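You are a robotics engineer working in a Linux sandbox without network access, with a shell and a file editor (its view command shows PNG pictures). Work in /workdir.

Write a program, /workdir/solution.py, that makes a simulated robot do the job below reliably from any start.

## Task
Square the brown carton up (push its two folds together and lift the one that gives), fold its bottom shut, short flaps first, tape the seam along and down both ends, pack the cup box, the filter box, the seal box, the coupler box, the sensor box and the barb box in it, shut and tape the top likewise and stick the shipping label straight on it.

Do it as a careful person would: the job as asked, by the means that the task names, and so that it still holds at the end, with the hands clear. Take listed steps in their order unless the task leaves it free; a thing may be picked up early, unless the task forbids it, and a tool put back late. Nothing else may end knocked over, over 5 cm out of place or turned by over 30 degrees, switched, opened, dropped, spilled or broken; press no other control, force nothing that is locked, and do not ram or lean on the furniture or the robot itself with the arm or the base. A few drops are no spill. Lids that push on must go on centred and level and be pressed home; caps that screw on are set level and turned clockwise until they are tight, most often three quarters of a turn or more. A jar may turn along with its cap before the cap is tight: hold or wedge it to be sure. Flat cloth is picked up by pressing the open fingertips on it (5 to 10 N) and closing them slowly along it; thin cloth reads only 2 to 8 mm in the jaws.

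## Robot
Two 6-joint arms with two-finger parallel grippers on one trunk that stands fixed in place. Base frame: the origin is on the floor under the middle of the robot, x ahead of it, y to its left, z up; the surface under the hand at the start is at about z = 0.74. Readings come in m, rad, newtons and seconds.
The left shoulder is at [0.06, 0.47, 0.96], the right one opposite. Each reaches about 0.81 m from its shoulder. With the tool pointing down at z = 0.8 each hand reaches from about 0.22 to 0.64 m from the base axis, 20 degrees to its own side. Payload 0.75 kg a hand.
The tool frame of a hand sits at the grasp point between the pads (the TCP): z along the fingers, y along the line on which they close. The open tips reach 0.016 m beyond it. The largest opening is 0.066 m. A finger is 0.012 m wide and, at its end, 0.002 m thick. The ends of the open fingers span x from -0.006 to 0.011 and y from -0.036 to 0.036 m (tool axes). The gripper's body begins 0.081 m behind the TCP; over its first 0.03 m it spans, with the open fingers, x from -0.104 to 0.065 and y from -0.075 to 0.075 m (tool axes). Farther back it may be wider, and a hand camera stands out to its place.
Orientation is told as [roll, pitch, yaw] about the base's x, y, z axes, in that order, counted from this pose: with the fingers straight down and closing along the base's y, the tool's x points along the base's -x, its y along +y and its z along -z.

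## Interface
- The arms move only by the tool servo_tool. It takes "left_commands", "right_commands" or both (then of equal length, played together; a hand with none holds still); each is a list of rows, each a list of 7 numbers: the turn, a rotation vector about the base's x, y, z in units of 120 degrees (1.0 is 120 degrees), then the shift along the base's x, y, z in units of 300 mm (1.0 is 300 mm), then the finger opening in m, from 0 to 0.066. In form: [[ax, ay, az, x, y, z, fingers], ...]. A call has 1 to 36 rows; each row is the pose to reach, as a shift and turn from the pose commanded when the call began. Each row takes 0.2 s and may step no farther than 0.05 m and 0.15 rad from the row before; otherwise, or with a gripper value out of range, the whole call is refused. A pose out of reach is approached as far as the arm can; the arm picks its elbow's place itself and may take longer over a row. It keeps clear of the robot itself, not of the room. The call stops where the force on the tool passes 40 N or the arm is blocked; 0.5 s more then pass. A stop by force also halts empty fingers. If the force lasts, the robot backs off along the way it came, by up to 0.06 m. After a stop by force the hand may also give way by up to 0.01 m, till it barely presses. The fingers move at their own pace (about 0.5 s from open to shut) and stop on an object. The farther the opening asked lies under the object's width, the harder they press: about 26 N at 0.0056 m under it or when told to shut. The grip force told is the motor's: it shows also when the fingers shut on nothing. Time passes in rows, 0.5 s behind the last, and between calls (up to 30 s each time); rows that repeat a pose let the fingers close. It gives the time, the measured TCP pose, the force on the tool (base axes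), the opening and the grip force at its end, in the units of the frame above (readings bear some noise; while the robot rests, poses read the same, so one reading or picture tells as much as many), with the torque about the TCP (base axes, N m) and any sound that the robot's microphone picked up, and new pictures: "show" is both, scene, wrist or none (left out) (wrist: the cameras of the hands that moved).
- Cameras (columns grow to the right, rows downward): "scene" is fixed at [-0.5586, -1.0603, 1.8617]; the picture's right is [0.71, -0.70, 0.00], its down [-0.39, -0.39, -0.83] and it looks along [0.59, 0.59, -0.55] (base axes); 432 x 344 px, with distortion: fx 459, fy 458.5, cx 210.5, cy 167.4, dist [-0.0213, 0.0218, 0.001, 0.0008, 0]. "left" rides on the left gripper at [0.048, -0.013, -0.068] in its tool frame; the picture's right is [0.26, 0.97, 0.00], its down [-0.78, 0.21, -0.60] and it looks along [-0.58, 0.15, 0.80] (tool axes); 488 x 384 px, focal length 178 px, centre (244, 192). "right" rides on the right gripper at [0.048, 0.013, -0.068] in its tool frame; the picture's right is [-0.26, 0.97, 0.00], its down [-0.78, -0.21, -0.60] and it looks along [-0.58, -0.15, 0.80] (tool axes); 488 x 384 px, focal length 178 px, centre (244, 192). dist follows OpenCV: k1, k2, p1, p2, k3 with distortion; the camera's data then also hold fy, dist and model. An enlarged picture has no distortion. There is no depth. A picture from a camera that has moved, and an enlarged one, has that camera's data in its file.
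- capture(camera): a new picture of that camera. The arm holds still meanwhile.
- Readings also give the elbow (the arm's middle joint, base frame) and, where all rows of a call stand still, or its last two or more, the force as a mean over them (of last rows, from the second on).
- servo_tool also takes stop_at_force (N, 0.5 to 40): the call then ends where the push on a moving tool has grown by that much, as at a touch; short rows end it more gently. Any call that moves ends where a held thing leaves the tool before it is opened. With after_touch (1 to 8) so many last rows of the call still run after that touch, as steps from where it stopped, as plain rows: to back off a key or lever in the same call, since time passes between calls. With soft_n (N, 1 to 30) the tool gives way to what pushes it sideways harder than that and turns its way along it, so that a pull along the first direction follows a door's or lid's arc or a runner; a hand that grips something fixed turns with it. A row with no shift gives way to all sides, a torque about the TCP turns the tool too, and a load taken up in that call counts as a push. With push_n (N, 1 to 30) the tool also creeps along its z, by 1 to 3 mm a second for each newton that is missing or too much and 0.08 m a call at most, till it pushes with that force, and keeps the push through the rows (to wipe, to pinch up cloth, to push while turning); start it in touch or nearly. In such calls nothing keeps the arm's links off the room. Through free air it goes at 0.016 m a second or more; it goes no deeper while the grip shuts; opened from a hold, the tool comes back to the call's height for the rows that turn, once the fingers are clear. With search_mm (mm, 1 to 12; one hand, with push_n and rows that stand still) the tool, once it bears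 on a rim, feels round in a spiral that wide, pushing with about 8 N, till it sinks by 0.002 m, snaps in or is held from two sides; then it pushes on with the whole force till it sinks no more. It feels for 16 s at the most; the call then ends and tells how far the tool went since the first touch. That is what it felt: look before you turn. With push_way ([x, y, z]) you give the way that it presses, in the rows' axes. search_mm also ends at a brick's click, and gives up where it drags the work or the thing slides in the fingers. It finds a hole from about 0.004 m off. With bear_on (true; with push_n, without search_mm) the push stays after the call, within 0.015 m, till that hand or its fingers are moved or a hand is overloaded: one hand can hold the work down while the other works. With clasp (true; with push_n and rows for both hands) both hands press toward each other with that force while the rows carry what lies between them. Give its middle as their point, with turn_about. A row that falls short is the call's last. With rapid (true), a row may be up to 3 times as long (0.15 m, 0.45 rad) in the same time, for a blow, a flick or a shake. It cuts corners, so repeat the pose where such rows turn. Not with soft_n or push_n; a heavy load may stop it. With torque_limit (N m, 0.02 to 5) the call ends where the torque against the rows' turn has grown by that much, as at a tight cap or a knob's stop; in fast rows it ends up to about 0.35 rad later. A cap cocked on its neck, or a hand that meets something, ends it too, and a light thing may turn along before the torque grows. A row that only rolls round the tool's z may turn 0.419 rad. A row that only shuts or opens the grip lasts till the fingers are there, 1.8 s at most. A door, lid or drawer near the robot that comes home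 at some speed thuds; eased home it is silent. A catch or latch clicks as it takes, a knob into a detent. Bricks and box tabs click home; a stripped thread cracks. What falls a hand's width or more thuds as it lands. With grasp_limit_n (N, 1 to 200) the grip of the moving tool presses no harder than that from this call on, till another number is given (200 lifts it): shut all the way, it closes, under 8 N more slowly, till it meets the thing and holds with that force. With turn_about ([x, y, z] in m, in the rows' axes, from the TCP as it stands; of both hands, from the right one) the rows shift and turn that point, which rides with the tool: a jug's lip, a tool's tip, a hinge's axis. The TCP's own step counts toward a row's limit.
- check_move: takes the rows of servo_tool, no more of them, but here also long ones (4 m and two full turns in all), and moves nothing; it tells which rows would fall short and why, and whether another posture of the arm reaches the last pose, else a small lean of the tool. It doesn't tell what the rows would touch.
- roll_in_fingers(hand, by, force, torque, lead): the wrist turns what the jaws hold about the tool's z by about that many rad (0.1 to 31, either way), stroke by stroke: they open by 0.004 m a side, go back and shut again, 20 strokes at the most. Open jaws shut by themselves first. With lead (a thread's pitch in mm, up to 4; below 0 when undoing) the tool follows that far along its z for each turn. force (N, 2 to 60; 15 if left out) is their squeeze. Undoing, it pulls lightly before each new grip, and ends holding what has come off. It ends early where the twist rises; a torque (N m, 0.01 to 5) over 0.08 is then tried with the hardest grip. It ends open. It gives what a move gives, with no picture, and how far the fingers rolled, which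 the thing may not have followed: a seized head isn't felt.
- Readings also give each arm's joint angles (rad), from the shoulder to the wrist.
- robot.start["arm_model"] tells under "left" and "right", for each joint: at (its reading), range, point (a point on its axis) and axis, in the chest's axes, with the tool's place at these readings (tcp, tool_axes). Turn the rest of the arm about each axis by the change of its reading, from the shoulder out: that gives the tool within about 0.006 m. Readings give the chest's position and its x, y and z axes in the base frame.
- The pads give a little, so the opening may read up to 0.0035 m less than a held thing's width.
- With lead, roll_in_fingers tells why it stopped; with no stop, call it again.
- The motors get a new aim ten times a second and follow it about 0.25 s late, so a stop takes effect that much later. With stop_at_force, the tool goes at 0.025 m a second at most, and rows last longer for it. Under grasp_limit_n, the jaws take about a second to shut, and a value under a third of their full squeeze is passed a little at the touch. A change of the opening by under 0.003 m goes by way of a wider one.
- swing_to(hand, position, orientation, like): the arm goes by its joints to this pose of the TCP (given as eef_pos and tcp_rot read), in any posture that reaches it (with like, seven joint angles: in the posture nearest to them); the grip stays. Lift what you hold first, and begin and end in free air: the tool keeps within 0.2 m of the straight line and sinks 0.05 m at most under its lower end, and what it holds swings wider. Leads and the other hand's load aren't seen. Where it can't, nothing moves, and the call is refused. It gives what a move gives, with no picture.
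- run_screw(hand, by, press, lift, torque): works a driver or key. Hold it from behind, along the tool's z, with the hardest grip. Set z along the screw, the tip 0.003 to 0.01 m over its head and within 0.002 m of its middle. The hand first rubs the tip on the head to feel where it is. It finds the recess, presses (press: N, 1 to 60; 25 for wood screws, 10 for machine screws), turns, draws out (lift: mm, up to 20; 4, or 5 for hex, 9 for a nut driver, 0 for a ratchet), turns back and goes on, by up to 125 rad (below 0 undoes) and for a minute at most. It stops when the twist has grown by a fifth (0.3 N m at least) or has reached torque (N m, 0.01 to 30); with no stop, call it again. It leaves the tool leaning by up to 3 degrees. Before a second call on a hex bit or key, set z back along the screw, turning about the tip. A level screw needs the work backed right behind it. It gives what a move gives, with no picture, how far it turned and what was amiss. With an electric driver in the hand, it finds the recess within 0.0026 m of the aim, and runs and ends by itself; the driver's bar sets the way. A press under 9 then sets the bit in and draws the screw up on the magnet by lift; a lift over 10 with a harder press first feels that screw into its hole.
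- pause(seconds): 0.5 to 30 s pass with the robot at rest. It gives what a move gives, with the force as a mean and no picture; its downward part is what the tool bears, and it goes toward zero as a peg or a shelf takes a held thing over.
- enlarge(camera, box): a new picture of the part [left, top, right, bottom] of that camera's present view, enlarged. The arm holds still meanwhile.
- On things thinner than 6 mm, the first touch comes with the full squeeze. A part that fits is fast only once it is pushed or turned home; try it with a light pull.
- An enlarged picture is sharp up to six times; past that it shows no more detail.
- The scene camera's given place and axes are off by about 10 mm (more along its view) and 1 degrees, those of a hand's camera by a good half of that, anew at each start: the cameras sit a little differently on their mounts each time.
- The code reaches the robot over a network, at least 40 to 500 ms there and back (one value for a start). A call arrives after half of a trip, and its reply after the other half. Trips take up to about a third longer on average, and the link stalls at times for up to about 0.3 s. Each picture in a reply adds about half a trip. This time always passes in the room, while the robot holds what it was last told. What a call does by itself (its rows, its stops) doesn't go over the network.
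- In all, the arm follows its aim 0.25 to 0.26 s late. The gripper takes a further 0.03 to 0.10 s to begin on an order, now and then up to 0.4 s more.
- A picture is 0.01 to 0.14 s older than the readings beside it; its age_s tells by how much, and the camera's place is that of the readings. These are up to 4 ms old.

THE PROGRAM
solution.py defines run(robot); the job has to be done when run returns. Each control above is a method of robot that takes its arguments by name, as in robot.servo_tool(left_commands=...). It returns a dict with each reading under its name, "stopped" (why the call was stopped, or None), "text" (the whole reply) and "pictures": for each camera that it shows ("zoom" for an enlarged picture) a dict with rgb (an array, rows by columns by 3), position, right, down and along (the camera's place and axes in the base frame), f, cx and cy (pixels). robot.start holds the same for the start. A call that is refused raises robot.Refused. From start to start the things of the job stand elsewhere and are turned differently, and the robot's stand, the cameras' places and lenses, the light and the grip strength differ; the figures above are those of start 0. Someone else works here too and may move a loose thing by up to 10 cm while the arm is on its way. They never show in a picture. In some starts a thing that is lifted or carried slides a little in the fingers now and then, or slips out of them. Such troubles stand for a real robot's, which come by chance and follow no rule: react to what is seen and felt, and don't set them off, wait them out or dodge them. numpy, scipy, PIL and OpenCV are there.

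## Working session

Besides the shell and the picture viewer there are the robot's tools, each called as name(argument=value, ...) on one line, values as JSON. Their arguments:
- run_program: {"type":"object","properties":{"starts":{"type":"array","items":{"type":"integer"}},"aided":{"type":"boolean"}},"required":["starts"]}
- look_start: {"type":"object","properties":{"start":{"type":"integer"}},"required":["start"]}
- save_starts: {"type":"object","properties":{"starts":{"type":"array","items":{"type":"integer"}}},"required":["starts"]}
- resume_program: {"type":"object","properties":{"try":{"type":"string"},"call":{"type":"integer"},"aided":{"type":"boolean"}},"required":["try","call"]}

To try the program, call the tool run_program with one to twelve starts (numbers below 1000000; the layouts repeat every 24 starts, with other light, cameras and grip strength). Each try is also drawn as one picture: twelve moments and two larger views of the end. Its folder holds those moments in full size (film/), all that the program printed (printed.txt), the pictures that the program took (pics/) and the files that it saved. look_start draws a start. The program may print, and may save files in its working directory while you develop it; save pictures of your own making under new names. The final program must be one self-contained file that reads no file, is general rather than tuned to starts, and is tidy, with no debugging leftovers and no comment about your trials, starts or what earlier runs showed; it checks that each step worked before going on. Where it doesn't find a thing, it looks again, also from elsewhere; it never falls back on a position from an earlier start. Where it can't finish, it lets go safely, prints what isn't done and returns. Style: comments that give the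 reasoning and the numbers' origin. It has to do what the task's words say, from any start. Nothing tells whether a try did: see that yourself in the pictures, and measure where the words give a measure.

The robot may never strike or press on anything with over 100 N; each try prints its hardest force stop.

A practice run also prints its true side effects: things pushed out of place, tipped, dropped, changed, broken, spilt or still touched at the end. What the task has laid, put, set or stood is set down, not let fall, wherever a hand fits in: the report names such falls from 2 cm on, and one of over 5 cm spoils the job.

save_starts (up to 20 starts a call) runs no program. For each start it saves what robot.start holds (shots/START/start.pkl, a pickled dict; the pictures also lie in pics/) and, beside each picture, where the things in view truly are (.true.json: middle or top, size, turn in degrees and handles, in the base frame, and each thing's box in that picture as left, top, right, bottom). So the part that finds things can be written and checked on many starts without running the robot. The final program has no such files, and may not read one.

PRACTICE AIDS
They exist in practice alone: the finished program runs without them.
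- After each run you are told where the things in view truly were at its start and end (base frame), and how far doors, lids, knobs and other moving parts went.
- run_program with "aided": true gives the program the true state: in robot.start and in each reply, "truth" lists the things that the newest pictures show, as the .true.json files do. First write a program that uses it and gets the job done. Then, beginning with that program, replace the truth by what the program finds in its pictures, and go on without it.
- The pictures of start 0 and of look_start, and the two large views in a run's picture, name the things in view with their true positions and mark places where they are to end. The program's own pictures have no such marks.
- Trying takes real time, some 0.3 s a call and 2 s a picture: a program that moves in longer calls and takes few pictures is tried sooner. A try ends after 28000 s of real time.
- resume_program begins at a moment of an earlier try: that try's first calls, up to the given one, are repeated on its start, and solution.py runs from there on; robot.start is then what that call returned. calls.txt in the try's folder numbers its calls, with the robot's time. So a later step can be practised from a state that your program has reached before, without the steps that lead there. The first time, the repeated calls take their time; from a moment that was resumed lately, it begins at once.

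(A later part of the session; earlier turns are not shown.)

```bash
cd /workdir; cat src/00_head.py src/10_arm.py
```

```text
"""Squares up, tapes, packs, shuts and labels a carton with two soft-jointed arms.

Lengths are in m and forces in N. Angles are in degrees, but for joint angles (rad).
"""
import itertools
import re
from collections import namedtuple

import cv2
import numpy as np
from scipy import ndimage
from scipy.optimize import minimize
from scipy.spatial.transform import Rotation

# ---------------------------------------------------------------- geometry

EX, EY, UP = np.eye(3)
ZERO = np.zeros(3)
DOWN = np.diag([-1.0, 1.0, -1.0])  # tool axes with the fingers straight down
TABLE = 0.74
ramp = np.interp
norm = np.linalg.norm


def cos(angle):
    return np.cos(np.radians(angle))


def sin(angle):
    return np.sin(np.radians(angle))


def unit(v):
    return np.asarray(v, float) / norm(v, axis=-1, keepdims=True)


def heading(v):
    return np.degrees(np.arctan2(v[1], v[0]))


def spin(axis, rad):
    """Rotation matrix about the coordinate axis with this index."""
    i, j = (axis + 1) % 3, (axis + 2) % 3
    R = np.eye(3)
    R[i, i] = R[j, j] = np.cos(rad)
    R[j, i] = np.sin(rad)
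    R[i, j] = -R[j, i]
    return R


def yawed(angle):
    return spin(2, np.radians(angle))


def turned(axis, angle):
    return Rotation.from_rotvec(unit(axis) * np.radians(angle)).as_matrix()


def rotvec(R):
    return Rotation.from_matrix(R).as_rotvec()


def axes(z, x=None, y=None):
    """Tool axes with the fingers along z, and x (or y) as near to the given way as can be."""
    z = unit(z)
    x = unit(np.cross(np.cross(z, x) if y is None else y, z))
    return np.column_stack([x, np.cross(z, x), z])


class Mishap(Exception):
    """A step did not have its effect."""


# ---------------------------------------------------------------- arms

# Link lengths and joint ranges from robot.start["arm_model"], without its rigid third joint.
# The upper arm is cranked by CRANK; the elbow is kept a little short of straight.
UPPER_ARM, FOREARM, HAND, CRANK = 0.3059, 0.3001, 0.1997, 0.1974
TIPS = 0.016  # from the TCP to the ends of the fingers
LOWEST = np.array([-3.0, -1.75, 0.4, -3.02, -1.79, -3.02])
HIGHEST = np.array([3.0, 1.2, 3.05, 3.02, 2.16, 3.02])
WIDE = 0.066
NARROWEST = {'tape gun': 0.012, 'box': 0.029}  # an opening under this means that the thing is gone

# How each joint comes to rest off its command, fitted to joint readings: sag per N m of the
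# arm's own weight, give per N m of outer load, and a dead band from friction that grows with load.
SAG = np.array([0, 2.8, 3.4, 15, 10, 15]) * 1e-3
GIVE = np.array([15, 5.5, 5.5, 15, 10, 45]) * 1e-3
FRICTION = np.array([4.9, 3.5, 4.5, 2.5, 2.5, 5]) * 1e-3
FRICTION_PER_NM = np.array([0, 1.1, 1, 1, 1, 0]) * 1e-3

# Outermost points of the hand, in tool axes from the fingertips: tips, rail, mounts and wrist.
HULL = np.array([[0, .036, 0], [0, -.036, 0], [.03, .075, -.097], [.03, -.075, -.097],
                 [-.03, .075, -.097], [-.03, -.075, -.097], [-.105, 0, -.112], [.068, 0, -.09],
                 [.05, 0, -.216], [-.05, 0, -.216], [0, .05, -.216], [0, -.05, -.216]])

# What a hand is to do: the middle of its fingertips, its axes, its opening, the force it exerts.
Pose = namedtuple('Pose', 'p R gap push', defaults=[ZERO])
# The same with joint angles in place of p and R.
Posture = namedtuple('Posture', 'q gap push', defaults=[ZERO])


def shifted(pose, by, **changes):
    return pose._replace(p=pose.p + by, **changes)


def backed(pose, by, **changes):
    """The pose drawn back along the fingers, and pushing no more."""
    return shifted(pose, -by * pose.R[:, 2], push=ZERO, **changes)


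def between(a, b, t):
    R = Rotation.from_rotvec(t * rotvec(b.R @ a.R.T)).as_matrix() @ a.R
    return Pose(a.p + t * (b.p - a.p), R, b.gap, a.push + t * (b.push - a.push))


class Arm:
    """Kinematics and state of one arm. Joint angles are true ones: reading plus offset."""

    def __init__(self, name):
        self.name = name
        self.side = 1 if name == 'left' else -1
        self.shoulder = np.array([0.06, 0.47 * self.side, 0.96])
        self.offset = np.zeros(6)      # of the joints' zeros
        self.mount = np.zeros(6)       # shift and turn of the camera from its given place
        self.grey = np.full(3, 145.0)  # how that camera renders the grey table
        self.point = ZERO              # where the hand or its tool touches, from the fingertips
        self.holds = self.spot = None  # what it holds, and the array that tells where to look for that
        self.load = (0.0, ZERO)        # weight and middle of what it holds
        self.hull = HULL
        self.slack = np.zeros(6)       # the side of its dead band on which each joint rests
        self.posture = self.pose = self.command = None
        self.reading = self.gap = self.squeeze = None

    def unload(self):
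        self.holds, self.point, self.load, self.hull = None, ZERO, (0.0, ZERO), HULL

    def chain(self, q):
        """Fingertips, tool axes, and a point on and the direction of each joint's axis."""
        mirror = -self.side
        waist = spin(2, mirror * q[0])
        elbow = self.shoulder + UPPER_ARM * waist @ spin(1, q[1] + CRANK)[:, 2]
        fore = waist @ spin(1, q[1] + q[2] - np.pi / 2) @ spin(0, mirror * q[3])
        wrist = elbow + FOREARM * fore[:, 0]
        R = fore @ spin(1, q[4] + np.pi / 2) @ spin(2, mirror * q[5])
        points = np.array([self.shoulder, self.shoulder, elbow, wrist, wrist, wrist])
        ways = np.array([mirror * UP, waist[:, 1], waist[:, 1],
                         mirror * fore[:, 0], fore[:, 1], mirror * R[:, 2]])
        return wrist + (HAND + TIPS) * R[:, 2], R, points, ways

    def now(self):
        """Where the hand has truly got to."""
        return Pose(*self.chain(self.reading + self.offset)[:2], self.gap)

    def solve(self, pose, bend=1):
        """Joint angles for a pose, with the wrist bent this way (1 or -1)."""
        mirror = -self.side
        w = pose.p - (HAND + TIPS) * pose.R[:, 2] - self.shoulder
        reach = min(norm(w), UPPER_ARM + FOREARM - 0.002)
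        waist = np.arctan2(w[1], w[0])
        lean = np.arctan2(norm(w[:2]), w[2]) - np.arccos(
            (UPPER_ARM ** 2 + reach ** 2 - FOREARM ** 2) / (2 * UPPER_ARM * reach))
        elbow = np.arccos((reach ** 2 - UPPER_ARM ** 2 - FOREARM ** 2) / (2 * UPPER_ARM * FOREARM))
        W = (spin(2, waist) @ spin(1, lean + elbow - np.pi / 2)).T @ pose.R @ spin(1, -np.pi / 2)
        q = [mirror * waist, lean - CRANK, elbow + CRANK,
             mirror * np.arctan2(bend * W[1, 0], -bend * W[2, 0]),
             bend * np.arccos(np.clip(W[0, 0], -1, 1)),
             mirror * np.arctan2(bend * W[0, 1], bend * W[0, 2])]
        return self.follow(pose, np.clip((q - self.offset + np.pi) % (2 * np.pi) - np.pi, LOWEST, HIGHEST) + self.offset)

    def follow(self, pose, last):
        """Joint angles for a pose, near the last ones.

        The point that touches counts most (1 mm as much as 3 degrees), so at the end of the reach
        the tool leans instead of falling short. Weak pulls toward the last angles and toward an
        unrolled forearm keep a nearly straight wrist from whirling round.
        """
        q, goal = last, pose.p + pose.R @ self.point
        lowest, highest = LOWEST + self.offset, HIGHEST + self.offset
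        for _ in range(30):
            p, R, points, ways = self.chain(q)
            p = p + R @ self.point
            error = np.r_[goal - p, 0.02 * rotvec(pose.R @ R.T), 0.0015 * (last - q), -0.0008 * q[3]]
            slope = np.vstack([np.cross(ways, p - points).T, 0.02 * ways.T, 0.0015 * np.eye(6),
                               0.0008 * np.eye(6)[3]])
            step = np.linalg.lstsq(slope, error, rcond=None)[0]
            free = ~((q <= lowest) & (step < 0) | (q >= highest) & (step > 0))
            if not free.all():
                step = np.linalg.lstsq(slope * free, error, rcond=None)[0]
            q = np.clip(q + step / max(1, abs(step).max() / 0.2), lowest, highest)
            if abs(step).max() < 2e-3:
                break
        return q

    def rehearse(self, poses, bend):
        """The first joint angles for a run of poses, and how badly the arm would follow the run."""
        first = q = self.solve(poses[0], bend)
        worst = 0.0
        for a, b in zip(poses[:1] + poses, poses):
            parts = 1 + int(max(norm(b.p - a.p) / 0.05, norm(rotvec(b.R @ a.R.T)) / 0.25))
            for i in range(parts):
                pose = between(a, b, (i + 1) / parts)
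                q = self.follow(pose, q)
                p, R = self.chain(q)[:2]
                worst = max(worst, norm(p - pose.p) * 10 + norm(rotvec(R @ pose.R.T))
                            + 0.1 * max(0, 0.3 - abs(q[4])))
        return first, worst + 0.002 * abs(first - self.posture.q).sum()

    def entry(self, poses, bends=(1, -1)):
        """The posture from which a run of poses is followed best."""
        q, _ = min((self.rehearse(poses, bend) for bend in bends), key=lambda trial: trial[1])
        return Posture(q, poses[0].gap)

    def raised(self, q, floor):
        """The posture leaned back at the shoulder till the whole hand is above this height."""
        q = q.copy()
        for _ in range(20):
            p, R = self.chain(q)[:2]
            missing = floor - p[2] - (self.hull @ R[2]).min()
            if missing < 0.001:
                break
            q[1] -= missing / 0.7
        return q

    def aim(self, posture, moved):
        """The TCP pose to command so that the soft joints come to rest in this posture."""
        p, R, points, ways = self.chain(posture.q)
        shoulder, _, elbow, wrist = points[:4]

        def torque(at, force):
            return np.cross(ways, at - points) @ force

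        # Weights of the upper arm, the forearm and the hand, on the joints that bear them.
        own = (torque(shoulder + 0.68 * (elbow - shoulder), -7.75 * UP) * [1, 1, 0, 0, 0, 0]
               + torque(elbow + 0.6 * (wrist - elbow), -7.16 * UP) * [1, 1, 1, 0, 0, 0]
               + torque(wrist + R @ [-0.005, 0, 0.09], -6.87 * UP))
        outer = torque(p + R @ self.point, posture.push) + torque(p + R @ self.load[1], self.load[0] * UP)
        self.slack = np.clip(self.slack + moved / 0.002, -1, 1)
        lead = GIVE * outer - SAG * own + self.slack * (FRICTION + FRICTION_PER_NM * abs(own - outer))
        return backed(Pose(*self.chain(posture.q - self.offset + lead)[:2], posture.gap), TIPS)

    def adopt(self, posture):
        self.posture = posture
        self.pose = Pose(*self.chain(posture.q)[:2], posture.gap, posture.push)


class Rig:
    """Moves the two arms, singly or in step."""

    def __init__(self, robot):
        self.robot = robot
        self.arms = self.left, self.right = Arm('left'), Arm('right')
        self.heard = ''
        self.note(robot.start)
        for arm in self.arms:
            arm.adopt(Posture(arm.reading, WIDE))
            arm.command = backed(arm.pose, TIPS)

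    def note(self, reply):
        for arm in self.arms:
            arm.reading = np.delete(reply[arm.name + '_joint angles'], 2)
            arm.gap = reply[arm.name + '_finger_gap']
            arm.squeeze = reply[arm.name + '_grasp_force']
        self.heard += ''.join(line for line in reply['text'].splitlines() if 'heard' in line)
        return reply

    def anchor(self, arm):
        """Rows count from the commanded pose, which no reading tells; a swing makes it known."""
        command = arm.aim(arm.posture, 0.0)
        try:
            self.note(self.robot.swing_to(
                hand=arm.name, position=command.p.tolist(),
                orientation=Rotation.from_matrix(command.R @ DOWN).as_euler('xyz').tolist(),
                like=np.insert(arm.posture.q - arm.offset, 2, 0).tolist()))
        except self.robot.Refused as refusal:
            self.give_up([arm], refusal)
        arm.command = command

    def play(self, tracks, rest=0):
        """Plays equally long lists of postures, with more in between where they lie far apart."""
        rows = []
        for goals in zip(*tracks.values()):
            parts = 1
            for arm, goal in zip(tracks, goals):
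                (p0, R0), (p1, R1) = arm.chain(arm.posture.q)[:2], arm.chain(goal.q)[:2]
                parts = max(parts, int(np.ceil(max(
                    norm(p1 - p0) / 0.034 + norm(goal.push - arm.posture.push) / 3,
                    norm(rotvec(R1 @ R0.T)) / 0.115, abs(goal.q - arm.posture.q).max() / 0.14))))
            for share in np.arange(1, parts + 1) / parts:
                rows.append([])
                for arm, goal in zip(tracks, goals):
                    q, _, push = (a + share * (b - a) for a, b in zip(arm.posture, goal))
                    rows[-1].append(arm.aim(Posture(q, goal.gap, push), (goal.q - arm.posture.q) / parts))
            for arm, goal in zip(tracks, goals):
                arm.adopt(goal)
        rows += rows[-1:] * rest
        while rows:
            rows = self.send(list(tracks), rows)
        if any(abs(arm.reading + arm.offset - arm.posture.q).max() > 0.7 for arm in tracks):
            self.give_up(tracks, 'an arm has taken another posture than meant')

    def give_up(self, arms, reason):
        for arm in arms:
            arm.adopt(Posture(arm.reading + arm.offset, arm.command.gap))
        raise Mishap(reason)

    def send(self, arms, rows):
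        """Sends as many rows as one call takes, in steps that it allows. Returns those left."""
        sent, last = [], [arm.command for arm in arms]
        while rows and len(sent) < 36:
            parts = np.ceil(max(max(norm(b.p - a.p) / 0.048, norm(rotvec(b.R @ a.R.T)) / 0.145)
                                for a, b in zip(last, rows[0])))
            last = rows.pop(0) if parts <= 1 else [between(a, b, 1 / parts) for a, b in zip(last, rows[0])]
            sent.append(last)
        idle = {arm: arm.reading for arm in self.arms if arm not in arms}
        reply = self.note(self.robot.servo_tool(**{arm.name + '_commands': [
            np.r_[rotvec(pose.R @ arm.command.R.T) / np.radians(120), (pose.p - arm.command.p) / 0.3,
                  np.clip(pose.gap, 0, WIDE)].tolist() for pose in track]
            for arm, track in zip(arms, zip(*sent))}))
        stopped = reply['stopped'] or 'out of reach' in reply['text'] and 'a pose was out of reach'
        for arm, pose in zip(arms, last):
            arm.command = arm.aim(Posture(arm.reading + arm.offset, pose.gap), 0.0) if stopped else pose
        if reply['stopped']:  # a stop makes the measured pose the commanded one, for both arms
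            for arm, reading in idle.items():
                arm.command = backed(Pose(*arm.chain(reading)[:2], arm.command.gap), TIPS)
        lost = [arm.holds for arm in self.arms if arm.holds and arm.gap < NARROWEST[arm.holds]]
        # The robot also stops when something that the fingers merely touched slides off them.
        if stopped and 'left the tool' in stopped and not lost:
            return sent[int(re.search(r'row (\d+)', stopped).group(1)) - 1:] + rows
        if stopped or lost:
            self.give_up(arms, 'the %s slipped out' % lost[0] if lost else stopped)
        return rows

    def fly(self, tracks):
        """Like play, through free air. Rows cannot steer a straight wrist, so there the arms swing."""
        while any(tracks.values()):
            bends = [min(abs(posture.q[4] - arm.offset[4]) for arm, posture in zip(tracks, row))
                     for row in zip(*([arm.posture] + track for arm, track in tracks.items()))]
            count = np.argmax(np.r_[bends, 0] < 0.12) - 1
            if count > 0:
                self.play({arm: track[:count] for arm, track in tracks.items()})
            else:
                count = 4
                for arm, track in tracks.items():
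                    try:
                        arm.adopt(track[:count][-1])
                        self.anchor(arm)
                    except Mishap:  # the swing was refused, and nothing has moved
                        self.play({arm: track[:count]})
            tracks = {arm: track[count:] for arm, track in tracks.items()}

    def move(self, paths, step=0.03, rest=0):
        """Moves hands in straight lines through their poses, by at most step in a row."""
        paths = {arm: [arm.pose] + ([path] if isinstance(path, Pose) else list(path))
                 for arm, path in paths.items()}
        tracks = {arm: [arm.posture] for arm in paths}
        for k in range(1, max(map(len, paths.values()))):
            legs = {arm: (path + path[-1:] * k)[k - 1:k + 1] for arm, path in paths.items()}
            parts = 1 + int(max(max(norm(b.p - a.p), 0.12 * norm(rotvec(b.R @ a.R.T)))
                                for a, b in legs.values()) / step)
            for arm, (a, b) in legs.items():
                for i in range(parts):
                    pose = between(a, b, (i + 1) / parts)
                    tracks[arm].append(Posture(arm.follow(pose, tracks[arm][-1].q), pose.gap, pose.push))
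        self.play({arm: track[1:] for arm, track in tracks.items()}, rest)
        for arm, path in paths.items():
            arm.pose = path[-1]

    def grip(self, arms, gap):
        self.move({arm: arm.pose._replace(gap=gap) for arm in arms}, rest=3)

    def travel(self, goals, floor):
        """Takes arms to postures by their joints, keeping the hands above a height on the way."""
        parts = 1 + int(max(abs(goal.q - arm.posture.q).max() for arm, goal in goals.items()) / 0.13)
        tracks = {}
        for arm, goal in goals.items():
            way = [arm.raised(q, floor) for q in np.linspace(arm.posture.q, goal.q, parts + 1)]
            tracks[arm] = [Posture(way[0], arm.posture.gap)] + [Posture(q, goal.gap) for q in way[1:]] + [goal]
        self.fly(tracks)

    def approach(self, paths, floor, bends=(1, -1)):
        """Travels to the first pose of each path, in the posture that suits the whole path."""
        self.travel({arm: arm.entry(path, bends) for arm, path in paths.items()}, floor)
        for arm, path in paths.items():
            arm.pose = path[0]

    def glide(self, arm, via, path):
        """Like approach, but with the fingertips led through given points in close quarters."""
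        q, goal = arm.posture.q, arm.entry(path)
        corners = np.array([arm.pose.p, *via, path[0].p])
        lengths = np.r_[0, np.cumsum(norm(np.diff(corners, axis=0), axis=1))]
        parts = 1 + int(max(lengths[-1] / 0.018, abs(goal.q - q).max() / 0.13))
        track = []
        for share in np.arange(1, parts) / parts:
            point = [ramp(share * lengths[-1], lengths, values) for values in corners.T]
            q = arm.posture.q + share * (goal.q - arm.posture.q)
            for _ in range(5):
                p, _, points, ways = arm.chain(q)
                q[:3] += np.linalg.lstsq(np.cross(ways, p - points)[:3].T, point - p, rcond=0.05)[0]
            track.append(Posture(q, goal.gap))
        self.fly({arm: track + [goal]})
        arm.pose = path[0]

    def look(self, arms):
        return [View(arm, self.robot.capture(camera=arm.name)['pictures'][arm.name]) for arm in arms]
```

```bash
cd /workdir; cat src/20_calib.py src/30_vision.py src/40_things.py
```

```text
# ---------------------------------------------------------------- cameras

# Corners of a finger, in tool axes from its tip's inner face, with a small margin.
FINGER = np.array([[-.008, -.002, .002], [.012, -.002, .002], [-.008, .005, .002], [.012, .005, .002],
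                   [-.024, -.002, -.1], [.02, -.002, -.08], [-.024, .055, -.1], [.02, .05, -.075]])

# Postures that spread every joint over its range while the poster and the table stay in sight.
# They suit both arms, which mirror each other, and keep each hand high on its own side.
CALIBRATION = np.array([
    [.8, .2, 1.1, 0, 1.8, .8], [-.3, .3, 2, 1.5, 1.2, .4], [.7, .4, 1.4, 2.7, -.4, -1.4],
    [.6, .4, 1.7, 2.8, .3, .2], [.7, .6, .9, 2.5, -1.4, 1], [1, -.1, 2.1, 1.7, -.4, 1.2],
    [.6, .4, 1.8, -.4, -.3, 2.5], [-.3, .2, 2, -1.8, -1.1, 1.7], [.4, .4, 1.5, -2, -.9, 1.4],
    [.7, 0, 2, -.5, .2, 1.5], [1.1, -.1, 2.2, -1.7, 1, .3], [.9, .2, 2.1, -1.7, .9, -.8],
    [.2, .3, 1.6, -2, -.9, -2.4], [1.1, 0, 1.7, 2.5, -1.1, -2.7], [.3, -.1, 1.6, -.1, 1.4, .3]])
# What is to be expected of the six joint offsets (rad) and the camera's shift (m) and turn (rad).
DOUBT = np.array([.035, .012, .012, .045, .045, .045] + [.004] * 3 + [.005] * 3)


class View:
    """A picture from a hand's camera."""

    def __init__(self, arm, picture):
        self.arm, self.reading, self.rgb = arm, arm.reading, picture['rgb']
        self.f, self.centre = picture['f'], np.array([picture['cx'], picture['cy']]) - 0.5
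        p, R = arm.chain(self.reading)[:2]
        self.seat = R.T @ (picture['position'] - p)
        self.seat_axes = R.T @ np.column_stack([picture[way] for way in ('right', 'down', 'along')])
        self.locate()
        p, R = arm.now()[:2]
        self.clear = np.ones(self.rgb.shape[:2], np.uint8)  # where the fingers hide nothing
        for side in (1, -1):
            corners = self.project(p + (FINGER + [0, arm.gap / 2, 0]) * [1, side, 1] @ R.T)
            cv2.fillConvexPoly(self.clear, cv2.convexHull(corners.astype(np.int32)), 0)

    def locate(self):
        arm = self.arm
        p, R = arm.chain(self.reading + arm.offset)[:2]
        self.origin = p + R @ (self.seat + arm.mount[:3])
        self.axes = R @ Rotation.from_rotvec(arm.mount[3:]).as_matrix() @ self.seat_axes

    def project(self, points):
        seen = (points - self.origin) @ self.axes
        return self.centre + self.f * seen[..., :2] / np.maximum(seen[..., 2:], 0.004)


def features(view):
    """Rays (in camera axes) to the distinct spots of a picture, and their RootSIFT descriptors."""
    grey = cv2.cvtColor(view.rgb, cv2.COLOR_RGB2GRAY)
    grey = cv2.convertScaleAbs(grey, alpha=220 / np.percentile(grey, 98))
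    spots, looks = cv2.SIFT_create(800, contrastThreshold=0.025).detectAndCompute(
        grey, cv2.erode(view.clear, np.ones((15, 15))))
    if len(spots) < 2:
        return np.tile(UP, (2, 1)), np.zeros((2, 128))
    # SIFT doubles the picture, which shifts its spots by a quarter of a pixel.
    across = (np.array([spot.pt for spot in spots]) - 0.25 - view.centre) / view.f
    return unit(np.c_[across, np.ones(len(spots))]), np.sqrt(looks / looks.sum(1, keepdims=True))


def calibrate(arms, views):
    """Sets the joint offsets and camera mounts so that all rays to one and the same spot meet.

    The shoulders' known places and the links' lengths give the frame and the scale.
    Returns the largest doubt (rad) that is left in a joint offset.
    """
    found = [features(view) for view in views]
    matches = []
    for i, (rays, looks) in enumerate(found):
        for j, (other_rays, other_looks) in enumerate(found[:i]):
            distance = 1 - looks @ other_looks.T
            best = distance.argmin(1)
            nearest, second = np.partition(distance, 1, axis=1)[:, :2].T
            good = (nearest < 0.6 * second) & (distance.argmin(0)[best] == np.arange(len(best)))
            matches += [(i, j, rays[k], other_rays[best[k]]) for k in np.flatnonzero(good)]
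    if len(matches) < 200:
        return np.inf
    i, j, rays, other_rays = map(np.array, zip(*matches))

    def misses(x):
        for arm, values in zip(arms, x.reshape(2, 12) * DOUBT):
            arm.offset, arm.mount = values[:6], values[6:]
        for view in views:
            view.locate()
        origins, turns = np.array([v.origin for v in views]), np.array([v.axes for v in views])
        a, b = np.einsum('nij,nj->ni', turns[i], rays), np.einsum('nij,nj->ni', turns[j], other_rays)
        base = origins[i] - origins[j]
        across_a, across_b = np.cross(base, a), np.cross(base, b)
        return views[0].f * (across_a * b).sum(1) / np.sqrt((across_a ** 2 + across_b ** 2).sum(1))

    x = np.zeros(24)
    for tolerance in np.geomspace(12, 0.5, 16):  # in pixels; false matches drop out as it narrows
        miss = misses(x)
        slope = np.column_stack([misses(x + nudge) - miss for nudge in 1e-3 * np.eye(24)]) / 1e-3
        step = np.zeros(24)
        for _ in range(4):
            weight = 1 / (tolerance * (1 + ((miss + slope @ step) / tolerance) ** 2)) ** 2
            normal = slope.T * weight @ slope + np.eye(24)
            step = -np.linalg.solve(normal, slope.T * weight @ miss + x)
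        x += step
    misses(x)
    return (np.sqrt(np.diag(np.linalg.inv(normal))).reshape(2, 12) * DOUBT)[:, :5].max()


# ---------------------------------------------------------------- finding things

# Hue (degrees in the plane of red less green and green less blue), and the saturations between
# which a pixel goes from not having the colour to having it.
HUES = {'card': (49, .02, .085), 'carton': (49, .02, .085), 'tape': (49, .1, .2), 'red': (3, .08, .2),
        'yellow': (77, .1, .2), 'green': (170, .09, .15), 'blue': (249, .15, .22)}
BOXES = {'cup': 'green', 'filter': 'white', 'seal': 'black', 'coupler': 'blue', 'sensor': 'red',
         'barb': 'yellow'}


def grey_of(views):
    """The typical colour of what is bright and pale, mostly the table."""
    pixels = np.concatenate([view.rgb[view.clear > 0][::17] for view in views]).astype(float)
    return np.median(pixels[(pixels.min(1) > 0.7 * pixels.max(1)) & (pixels.max(1) > 80)], axis=0)


def evidence(view, colour):
    """For each pixel: how far it has the colour, times its say; and its say."""
    r, g, b = cv2.split(((view.rgb + 1.0) / view.arm.grey).astype(np.float32))
    light = (r + g + b) / 3
    chroma = (r - g + 1j * (g - b)) / (3 * light + 0.03)
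    say = view.clear

    def disc(width):
        size = 1 + 2 * round(width / 2 * view.f / max(0.1, view.origin[2] - TABLE - 0.04))
        return cv2.getStructuringElement(cv2.MORPH_ELLIPSE, (size, size))

    if colour == 'black':
        has = ramp(light, [.36, .58], [1, 0]) * ramp(abs(chroma), [.05, .11], [1, 0])
    elif colour == 'white':  # in light or shade, the table has about 0.7 of a white thing's brightness
        brightest = np.maximum(cv2.dilate(cv2.blur(light, (3, 3)), disc(0.04)), 0.8)
        has = ramp(light / brightest, [.7, .9], [0, 1]) * ramp(abs(chroma), [.04, .09], [1, 0])
    else:
        hue, faint, full = HUES[colour]
        chroma = chroma * np.exp(-1j * np.radians(hue))
        has = ramp(chroma.real, [faint, full], [0, 1]) * ramp(abs(np.angle(chroma, deg=True)), [16, 28], [1, 0])
        has = has * ramp(light, [.12, .2], [0, 1])
        if colour in ('carton', 'tape'):  # what these surround belongs to them: packed boxes, the roll's hub
            has[ndimage.binary_fill_holes(has > 0.5) & (has <= 0.5)] = 1
        coloured = ramp(abs(chroma), [.1, .16], [0, 1]) * ramp(light, [.12, .2], [0, 1])
        # Dark grey has little say, as it may be an arm in front of the thing.
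        say = say * np.maximum.reduce([has, coloured, ramp(light, [.3, .6], [.05, 1])])
    if colour in BOXES.values():  # lettering, some 10 mm high, is no hole in a thing: fill it in
        has = cv2.morphologyEx(has, cv2.MORPH_CLOSE, disc(0.011))
    return np.dstack([has * say, say]).astype(np.float32)


def contrast(faces, views, maps):
    """How much more of a colour lies within the outline of these faces than in a rim round it."""
    sums = np.zeros((2, 2))
    for view, layers in zip(views, maps):
        outlines = [view.project(face) for face in faces]
        corners = np.concatenate(outlines)
        low = np.maximum(corners.min(0) - 6, 0).astype(int)
        high = np.clip(corners.max(0) + 7, low, layers.shape[1::-1]).astype(int)
        part = layers[low[1]:high[1], low[0]:high[0]]
        if part.size:
            inside = np.zeros(part.shape[:2], np.uint8)
            for outline in outlines:
                cv2.fillConvexPoly(inside, ((outline - low) * 16).astype(np.int32), 1, cv2.LINE_8, 4)
            rim = cv2.dilate(inside, np.ones((9, 9), np.uint8)) - inside
            for total, mask in zip(sums, (inside, rim)):
                total += np.array(cv2.mean(part, mask)[:2]) * cv2.countNonZero(mask)
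    # The constants count against a place of which hardly anything is seen.
    return sums[0, 0] / (sums[0, 1] + 60) - (sums[1, 0] + 20) / (sums[1, 1] + 20)


def find(views, colour, shape, guess, pitch, span=0):
    """Fits the outline of shape(*values) to a colour. Returns the values and their contrast.

    The best few points of a grid of this pitch, which reaches span either way, are refined.
    """
    maps = [evidence(view, colour) for view in views]
    guess, pitch = np.array(guess, float), np.array(pitch, float)

    def misfit(x):
        return -contrast(shape(*(guess + x * pitch)), views, maps)

    def refine(x, size):
        simplex = np.vstack([x, x + size * np.eye(len(x))])
        return minimize(misfit, x, method='Nelder-Mead',
                        options={'initial_simplex': simplex, 'xatol': abs(size) / 20, 'fatol': 1}).x

    counts = np.round(span / pitch).astype(int)
    grid = np.array(list(itertools.product(*(range(-n, n + 1) for n in counts))), float)
    best = min((refine(x, 0.7) for x in sorted(grid, key=misfit)[:4]), key=misfit)
    best = refine(refine(best, -0.5), 0.2)
    return guess + best * pitch, -misfit(best)


def table_edge(views):
    """The table's near edge as (x at y = 0, slope): the line with the darker floor all along it."""
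    y = np.linspace(-0.5, 0.6, 56)

    def step(line):
        points = np.c_[line[0] + line[1] * y, y, np.full_like(y, TABLE)]
        ratios = []
        for view in views:
            u, v = view.project(np.array([points - 0.008 * EX, points + 0.008 * EX])).round().astype(int).T
            seen = ((u >= 0) & (u < view.clear.shape[1]) & (v >= 0) & (v < view.clear.shape[0])).all(1)
            u, v = u[seen], v[seen]
            light = view.rgb[v, u].sum(2)[view.clear[v, u].all(1)] + 60.0
            ratios += list(np.clip(light[:, 1] / light[:, 0] - 1, -0.3, 0.3))
        return sum(ratios) / (len(ratios) + 20)

    return max(itertools.product(np.arange(0.17, 0.48, 0.005), np.arange(-0.2, 0.21, 0.02)), key=step)


def prism(outline, low, high):
    """The faces of an upright prism."""
    top, bottom = (np.c_[outline, np.full(len(outline), z)] for z in (high, low))
    return [top] + [np.array([top[i - 1], top[i], bottom[i], bottom[i - 1]]) for i in range(len(top))]


def oblong(length, width):
    return np.array([[1, 1], [-1, 1], [-1, -1], [1, -1]]) * [length / 2, width / 2]


def placed(faces, x, y, yaw):
    R = yawed(yaw)
    return [face @ R.T + [x, y, 0] for face in faces]


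# ---------------------------------------------------------------- the things of the job

# The carton: half its length and width between the walls' middles, half the card's thickness,
# and a flap's length. The short flaps hinge a little below the rim, to lie under the long ones.
HALF_LENGTH, HALF_WIDTH, SKIN, FLAP, SHORT_DROP = 0.1115, 0.0815, 0.002, 0.08, 0.0055
END = HALF_LENGTH + SKIN
UPRIGHT = TABLE + 0.096          # height of the rim when it stands on its shut bottom
UPSIDE_DOWN = UPRIGHT + 0.0805   # and when it stands on its open top flaps

BOX = np.array([0.056, 0.04, 0.035])
BOARD = TABLE + 0.008
LABEL_LENGTH, LABEL_WIDTH, FEEDER = 0.114, 0.076, TABLE + 0.075

# The tape gun, from the middle of its roller: x toward the nose, y toward the blade's side,
# z up as it lies. It is held by the front of its handle, near its centre of gravity.
ROLLER, GUN_LEVEL, GUN_WEIGHT = 0.012, TABLE + 0.029, 3.45
GUN_GRIP, GUN_MIDDLE, GUN_ROLL = np.array([[-.183, .034, -.01], [-.125, .045, 0], [-.107, .058, 0]])
GUN_HANDLE = np.array([-.2325, .034, 0])
GUN_HUB = np.array([-.13, .058, .0235])  # the part of it that the hand's camera sees
GUN_IN_HAND = np.diag([1.0, -1.0, -1.0])
RING = np.c_[cos(np.arange(0, 360, 10)), sin(np.arange(0, 360, 10))]
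GUN_RED = (prism(oblong(0.13, 0.021) + GUN_HANDLE[:2], -0.013, 0.013)
           + prism(0.037 * RING + GUN_ROLL[:2], 0, 0.0235)[:1])
GUN_TAPE = prism(0.0565 * RING + GUN_ROLL[:2], -0.024, 0.024)
GUN_HULL = np.array([[x, y, z] for x, y in ((.012, -.012), (.012, .03), (-.107, .115), (-.3, .034))
                     for z in (-.029, .029)])


class Stand:
    """Where the carton stands.

    s runs along the seam toward the left arm, n across it away from the robot, z up from the rim.
    A flap's angle is 0 when it stands straight up and 90 when it is shut.
    """

    def __init__(self, x, y, azimuth, rim):
        self.spot, self.rim = np.array([x, y, azimuth]), rim
        self.s = yawed(azimuth)[:, 0]
        self.n = np.cross(self.s, UP)

    def way(self, s, n, z=0.0):
        return s * self.s + n * self.n + z * UP

    def at(self, s, n, z=0.0):
        return np.r_[self.spot[:2], self.rim] + self.way(s, n, z)

    def local(self, point):
        return (point - self.at(0, 0)) @ np.column_stack([self.s, self.n, UP])

    def toward(self, spot, t):
        return Stand(*(self.spot + t * (spot - self.spot)), self.rim)

    def leaning(self, to_s, to_n, x):
        """Tool axes that point down with the wrist leaning by these angles along s and n."""
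        return axes(-self.way(sin(to_s) / cos(to_s), sin(to_n) / cos(to_n), 1), x)

    def on_short(self, end, angle, out, off=0.0, n=0.0):
        """A point this far out from the crease of a short flap, and off its outer side."""
        return self.at(end * (HALF_LENGTH - out * sin(angle) + off * cos(angle)), n,
                       out * cos(angle) + off * sin(angle) - SHORT_DROP)

    def on_long(self, side, angle, out, off=0.0, s=0.0):
        return self.at(s, side * (HALF_WIDTH - out * sin(angle) + off * cos(angle)),
                       out * cos(angle) + off * sin(angle))

    def faces(self, short, long):
        faces = placed(prism(oblong(2 * END, 2 * (HALF_WIDTH + SKIN)), TABLE, self.rim), *self.spot)
        corners = ((0, 1), (0, -1), (FLAP, -1), (FLAP, 1))
        for k in (1, -1):
            faces.append(np.array([self.on_short(k, short, out, 0, i * (HALF_WIDTH - SKIN)) for out, i in corners]))
            faces.append(np.array([self.on_long(k, long, out, 0, i * HALF_LENGTH) for out, i in corners]))
        return faces


def sleeve(x, y, azimuth, shear):
    """The carton lying on its front wall, whose middle is given; the end walls rise by shear."""
    lying = Stand(x, y, azimuth, TABLE + SKIN)
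    rise = 2 * HALF_WIDTH * lying.way(-cos(shear), 0, sin(shear)) + 2 * SKIN * UP
    folds = [lying.at(END, 0), lying.at(END, 0) + rise, lying.at(-END, 0) + rise, lying.at(-END, 0)]
    half = (UPSIDE_DOWN + FLAP - TABLE) / 2 * lying.n
    return [np.array([a + half, a - half, b - half, b + half]) for a, b in zip(folds, folds[1:] + folds)]


def small_box(colour):
    """The shape of a box on the board. Of the white one only the top stands out."""
    faces = prism(oblong(*BOX[:2]), BOARD, BOARD + BOX[2])[:1 if colour == 'white' else None]
    return lambda x, y, yaw: placed(faces, x, y, yaw)


def lying_gun(x, y, yaw):
    """The gun's red parts; x and y are those of the place where it is gripped."""
    return placed([face + [-GUN_GRIP[0], -GUN_GRIP[1], GUN_LEVEL] for face in GUN_RED], x, y, yaw)


def gun_frame(nose, down, roll):
    """The gun's axes with its nose this way, rolled by this angle from lying on its plate."""
    beside = unit(np.cross(nose, down))
    return np.column_stack([nose, beside, np.cross(nose, beside)]) @ turned(EX, roll)


def fallen_gun(views, around):
    """The middle of the handle, the nose's way and the roll, however the gun has landed; or None.

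    The handle is fitted to each lump of space that is red in all views but one, in which it may be
    hidden. The outline of the roll of tape then tells which end is which, and which side is up.
    """
    def posed(faces, x, y, z, yaw, pitch, roll=0):
        G = yawed(yaw) @ turned(EY, pitch) @ turned(EX, roll)
        return [(face - GUN_HANDLE) @ G.T + [x, y, z] for face in faces]

    steps = np.arange(-0.3, 0.3, 0.006)
    cells = np.stack(np.meshgrid(around[0] + steps, around[1] + steps, TABLE + steps[steps > 0]), -1)
    rows = cells.reshape(len(steps), -1, 3)
    red, say = sum(cv2.remap(evidence(view, 'red'), np.float32(view.project(rows)), None, cv2.INTER_LINEAR)
                   for view in views).reshape(-1, 2).T
    lumps, _ = ndimage.label(((red > 2.5) & (red > say - 1.2)).reshape(cells.shape[:3]))
    maps, best, found = [evidence(view, 'tape') for view in views], 0.9, None
    for lump in np.flatnonzero(np.bincount(lumps.ravel()) > 60)[1:]:
        (*middle, yaw, pitch), quality = find(
            views, 'red', lambda *values: posed(GUN_RED[:-1], *values), [*cells[lumps == lump].mean(0), 0, 0],
            [.015, .015, .015, 20, 20], [0, 0, 0, 80, 60])
        for way, roll in itertools.product(((yaw, pitch), (yaw + 180, -pitch)), (0, 90, -90, 180)):
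            both = quality + contrast(posed(GUN_TAPE, *middle, *way, roll), views, maps)
            if both > best:
                best, found = both, (np.array(middle), yawed(way[0]) @ turned(EY, way[1])[:, 0], roll)
    return found


def seated_gun(forward, deeper, droop, pry):
    """The roller's place and the gun's axes in the hand.

    The hub has slid by forward and deeper, the nose has sunk by droop, and the handle has pried
    the fingers apart by turning between them.
    """
    G = turned(EY, -droop) @ GUN_IN_HAND
    roller = GUN_IN_HAND @ (GUN_HUB - GUN_GRIP) + [forward, 0, deeper] - G @ GUN_HUB
    return yawed(pry) @ roller, yawed(pry) @ G


def gun_seat(view, hand, seat):
    """Measures how the gun sits in the hand, from its hub and the end of its handle."""
    *slid, droop, pry = seat
    view.clear = np.uint8(np.indices(view.clear.shape)[0] < 0.55 * len(view.clear))

    def held(points, *values):
        roller, G = seated_gun(*values, pry)
        return hand.p + (roller + points @ G.T) @ hand.R.T

    for _ in range(2):
        slid, quality = find([view], 'red', lambda *v: [held(face, *v, droop) for face in GUN_RED],
                             slid, [.005, .005], .015)
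        # Glare can whiten the handle, so its end is the first sharp step in colour along it.
        a, b = (view.project(held(np.array([x, .032, .013]), *slid, angle)) for x, angle in ((-.22, 0), (-.296, 25)))
        line = np.clip(np.linspace(a, b, int(norm(b - a))), 0, np.array(view.clear.shape[::-1]) - 1)
        u, v = line.round().astype(int).T
        colours = cv2.blur(view.rgb.astype(float), (5, 1))[v, u]
        steps = norm(colours[2:] - colours[:-2], axis=1)
        first = np.argmax(steps >= min(20, steps.max()))
        end = v[first + 1 + steps[first:first + 5].argmax()]
        droop = min(np.arange(-30, 45, 0.25), key=lambda angle: abs(
            view.project(held(np.array([-.296, .034, .012]), *slid, angle))[1] - end))
    if quality < 0.6 or abs(droop) > 20:
        raise Mishap('the tape gun has shifted in the fingers')
    return *slid, droop, pry


def taped(view, carton):
    """Whether the seam differs in tint from the card beside it, all along this arm's half of it."""
    side = view.arm.side
    stations = ([(side * s, SKIN) for s in np.arange(0, 0.101, 0.0125)]
                + [(side * END, z) for z in (-0.012, -0.022, -0.032)])
    points = np.array([[carton.at(s, n, z) for n in (-.01, .01, -.036, .036)] for s, z in stations])
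    u, v = np.clip(view.project(points), 0, np.array(view.clear.shape[::-1]) - 1).round().astype(int).T
    tint = np.log(cv2.blur(view.rgb + 4.0, (5, 3))[v, u])
    difference = (tint[:2] - tint[2:]).mean(0).std(1)
    return (difference > 0.06).all()


def covered(view, middle, yaw):
    """Whether something hides the card where a box's top should be; glare can bleach its colour."""
    top, = placed(prism(0.8 * oblong(*BOX[:2]), 0, BOARD + BOX[2])[:1], *middle[:2], yaw)
    mask = cv2.fillConvexPoly(np.zeros_like(view.clear), view.project(top).astype(np.int32), 1) & view.clear
    return mask.any() and cv2.mean(evidence(view, 'card'), mask)[0] < 0.65


def flat_label(x, y, yaw, height=FEEDER):
    return placed(prism(oblong(LABEL_LENGTH, LABEL_WIDTH), 0, height)[:1], x, y, yaw)
```

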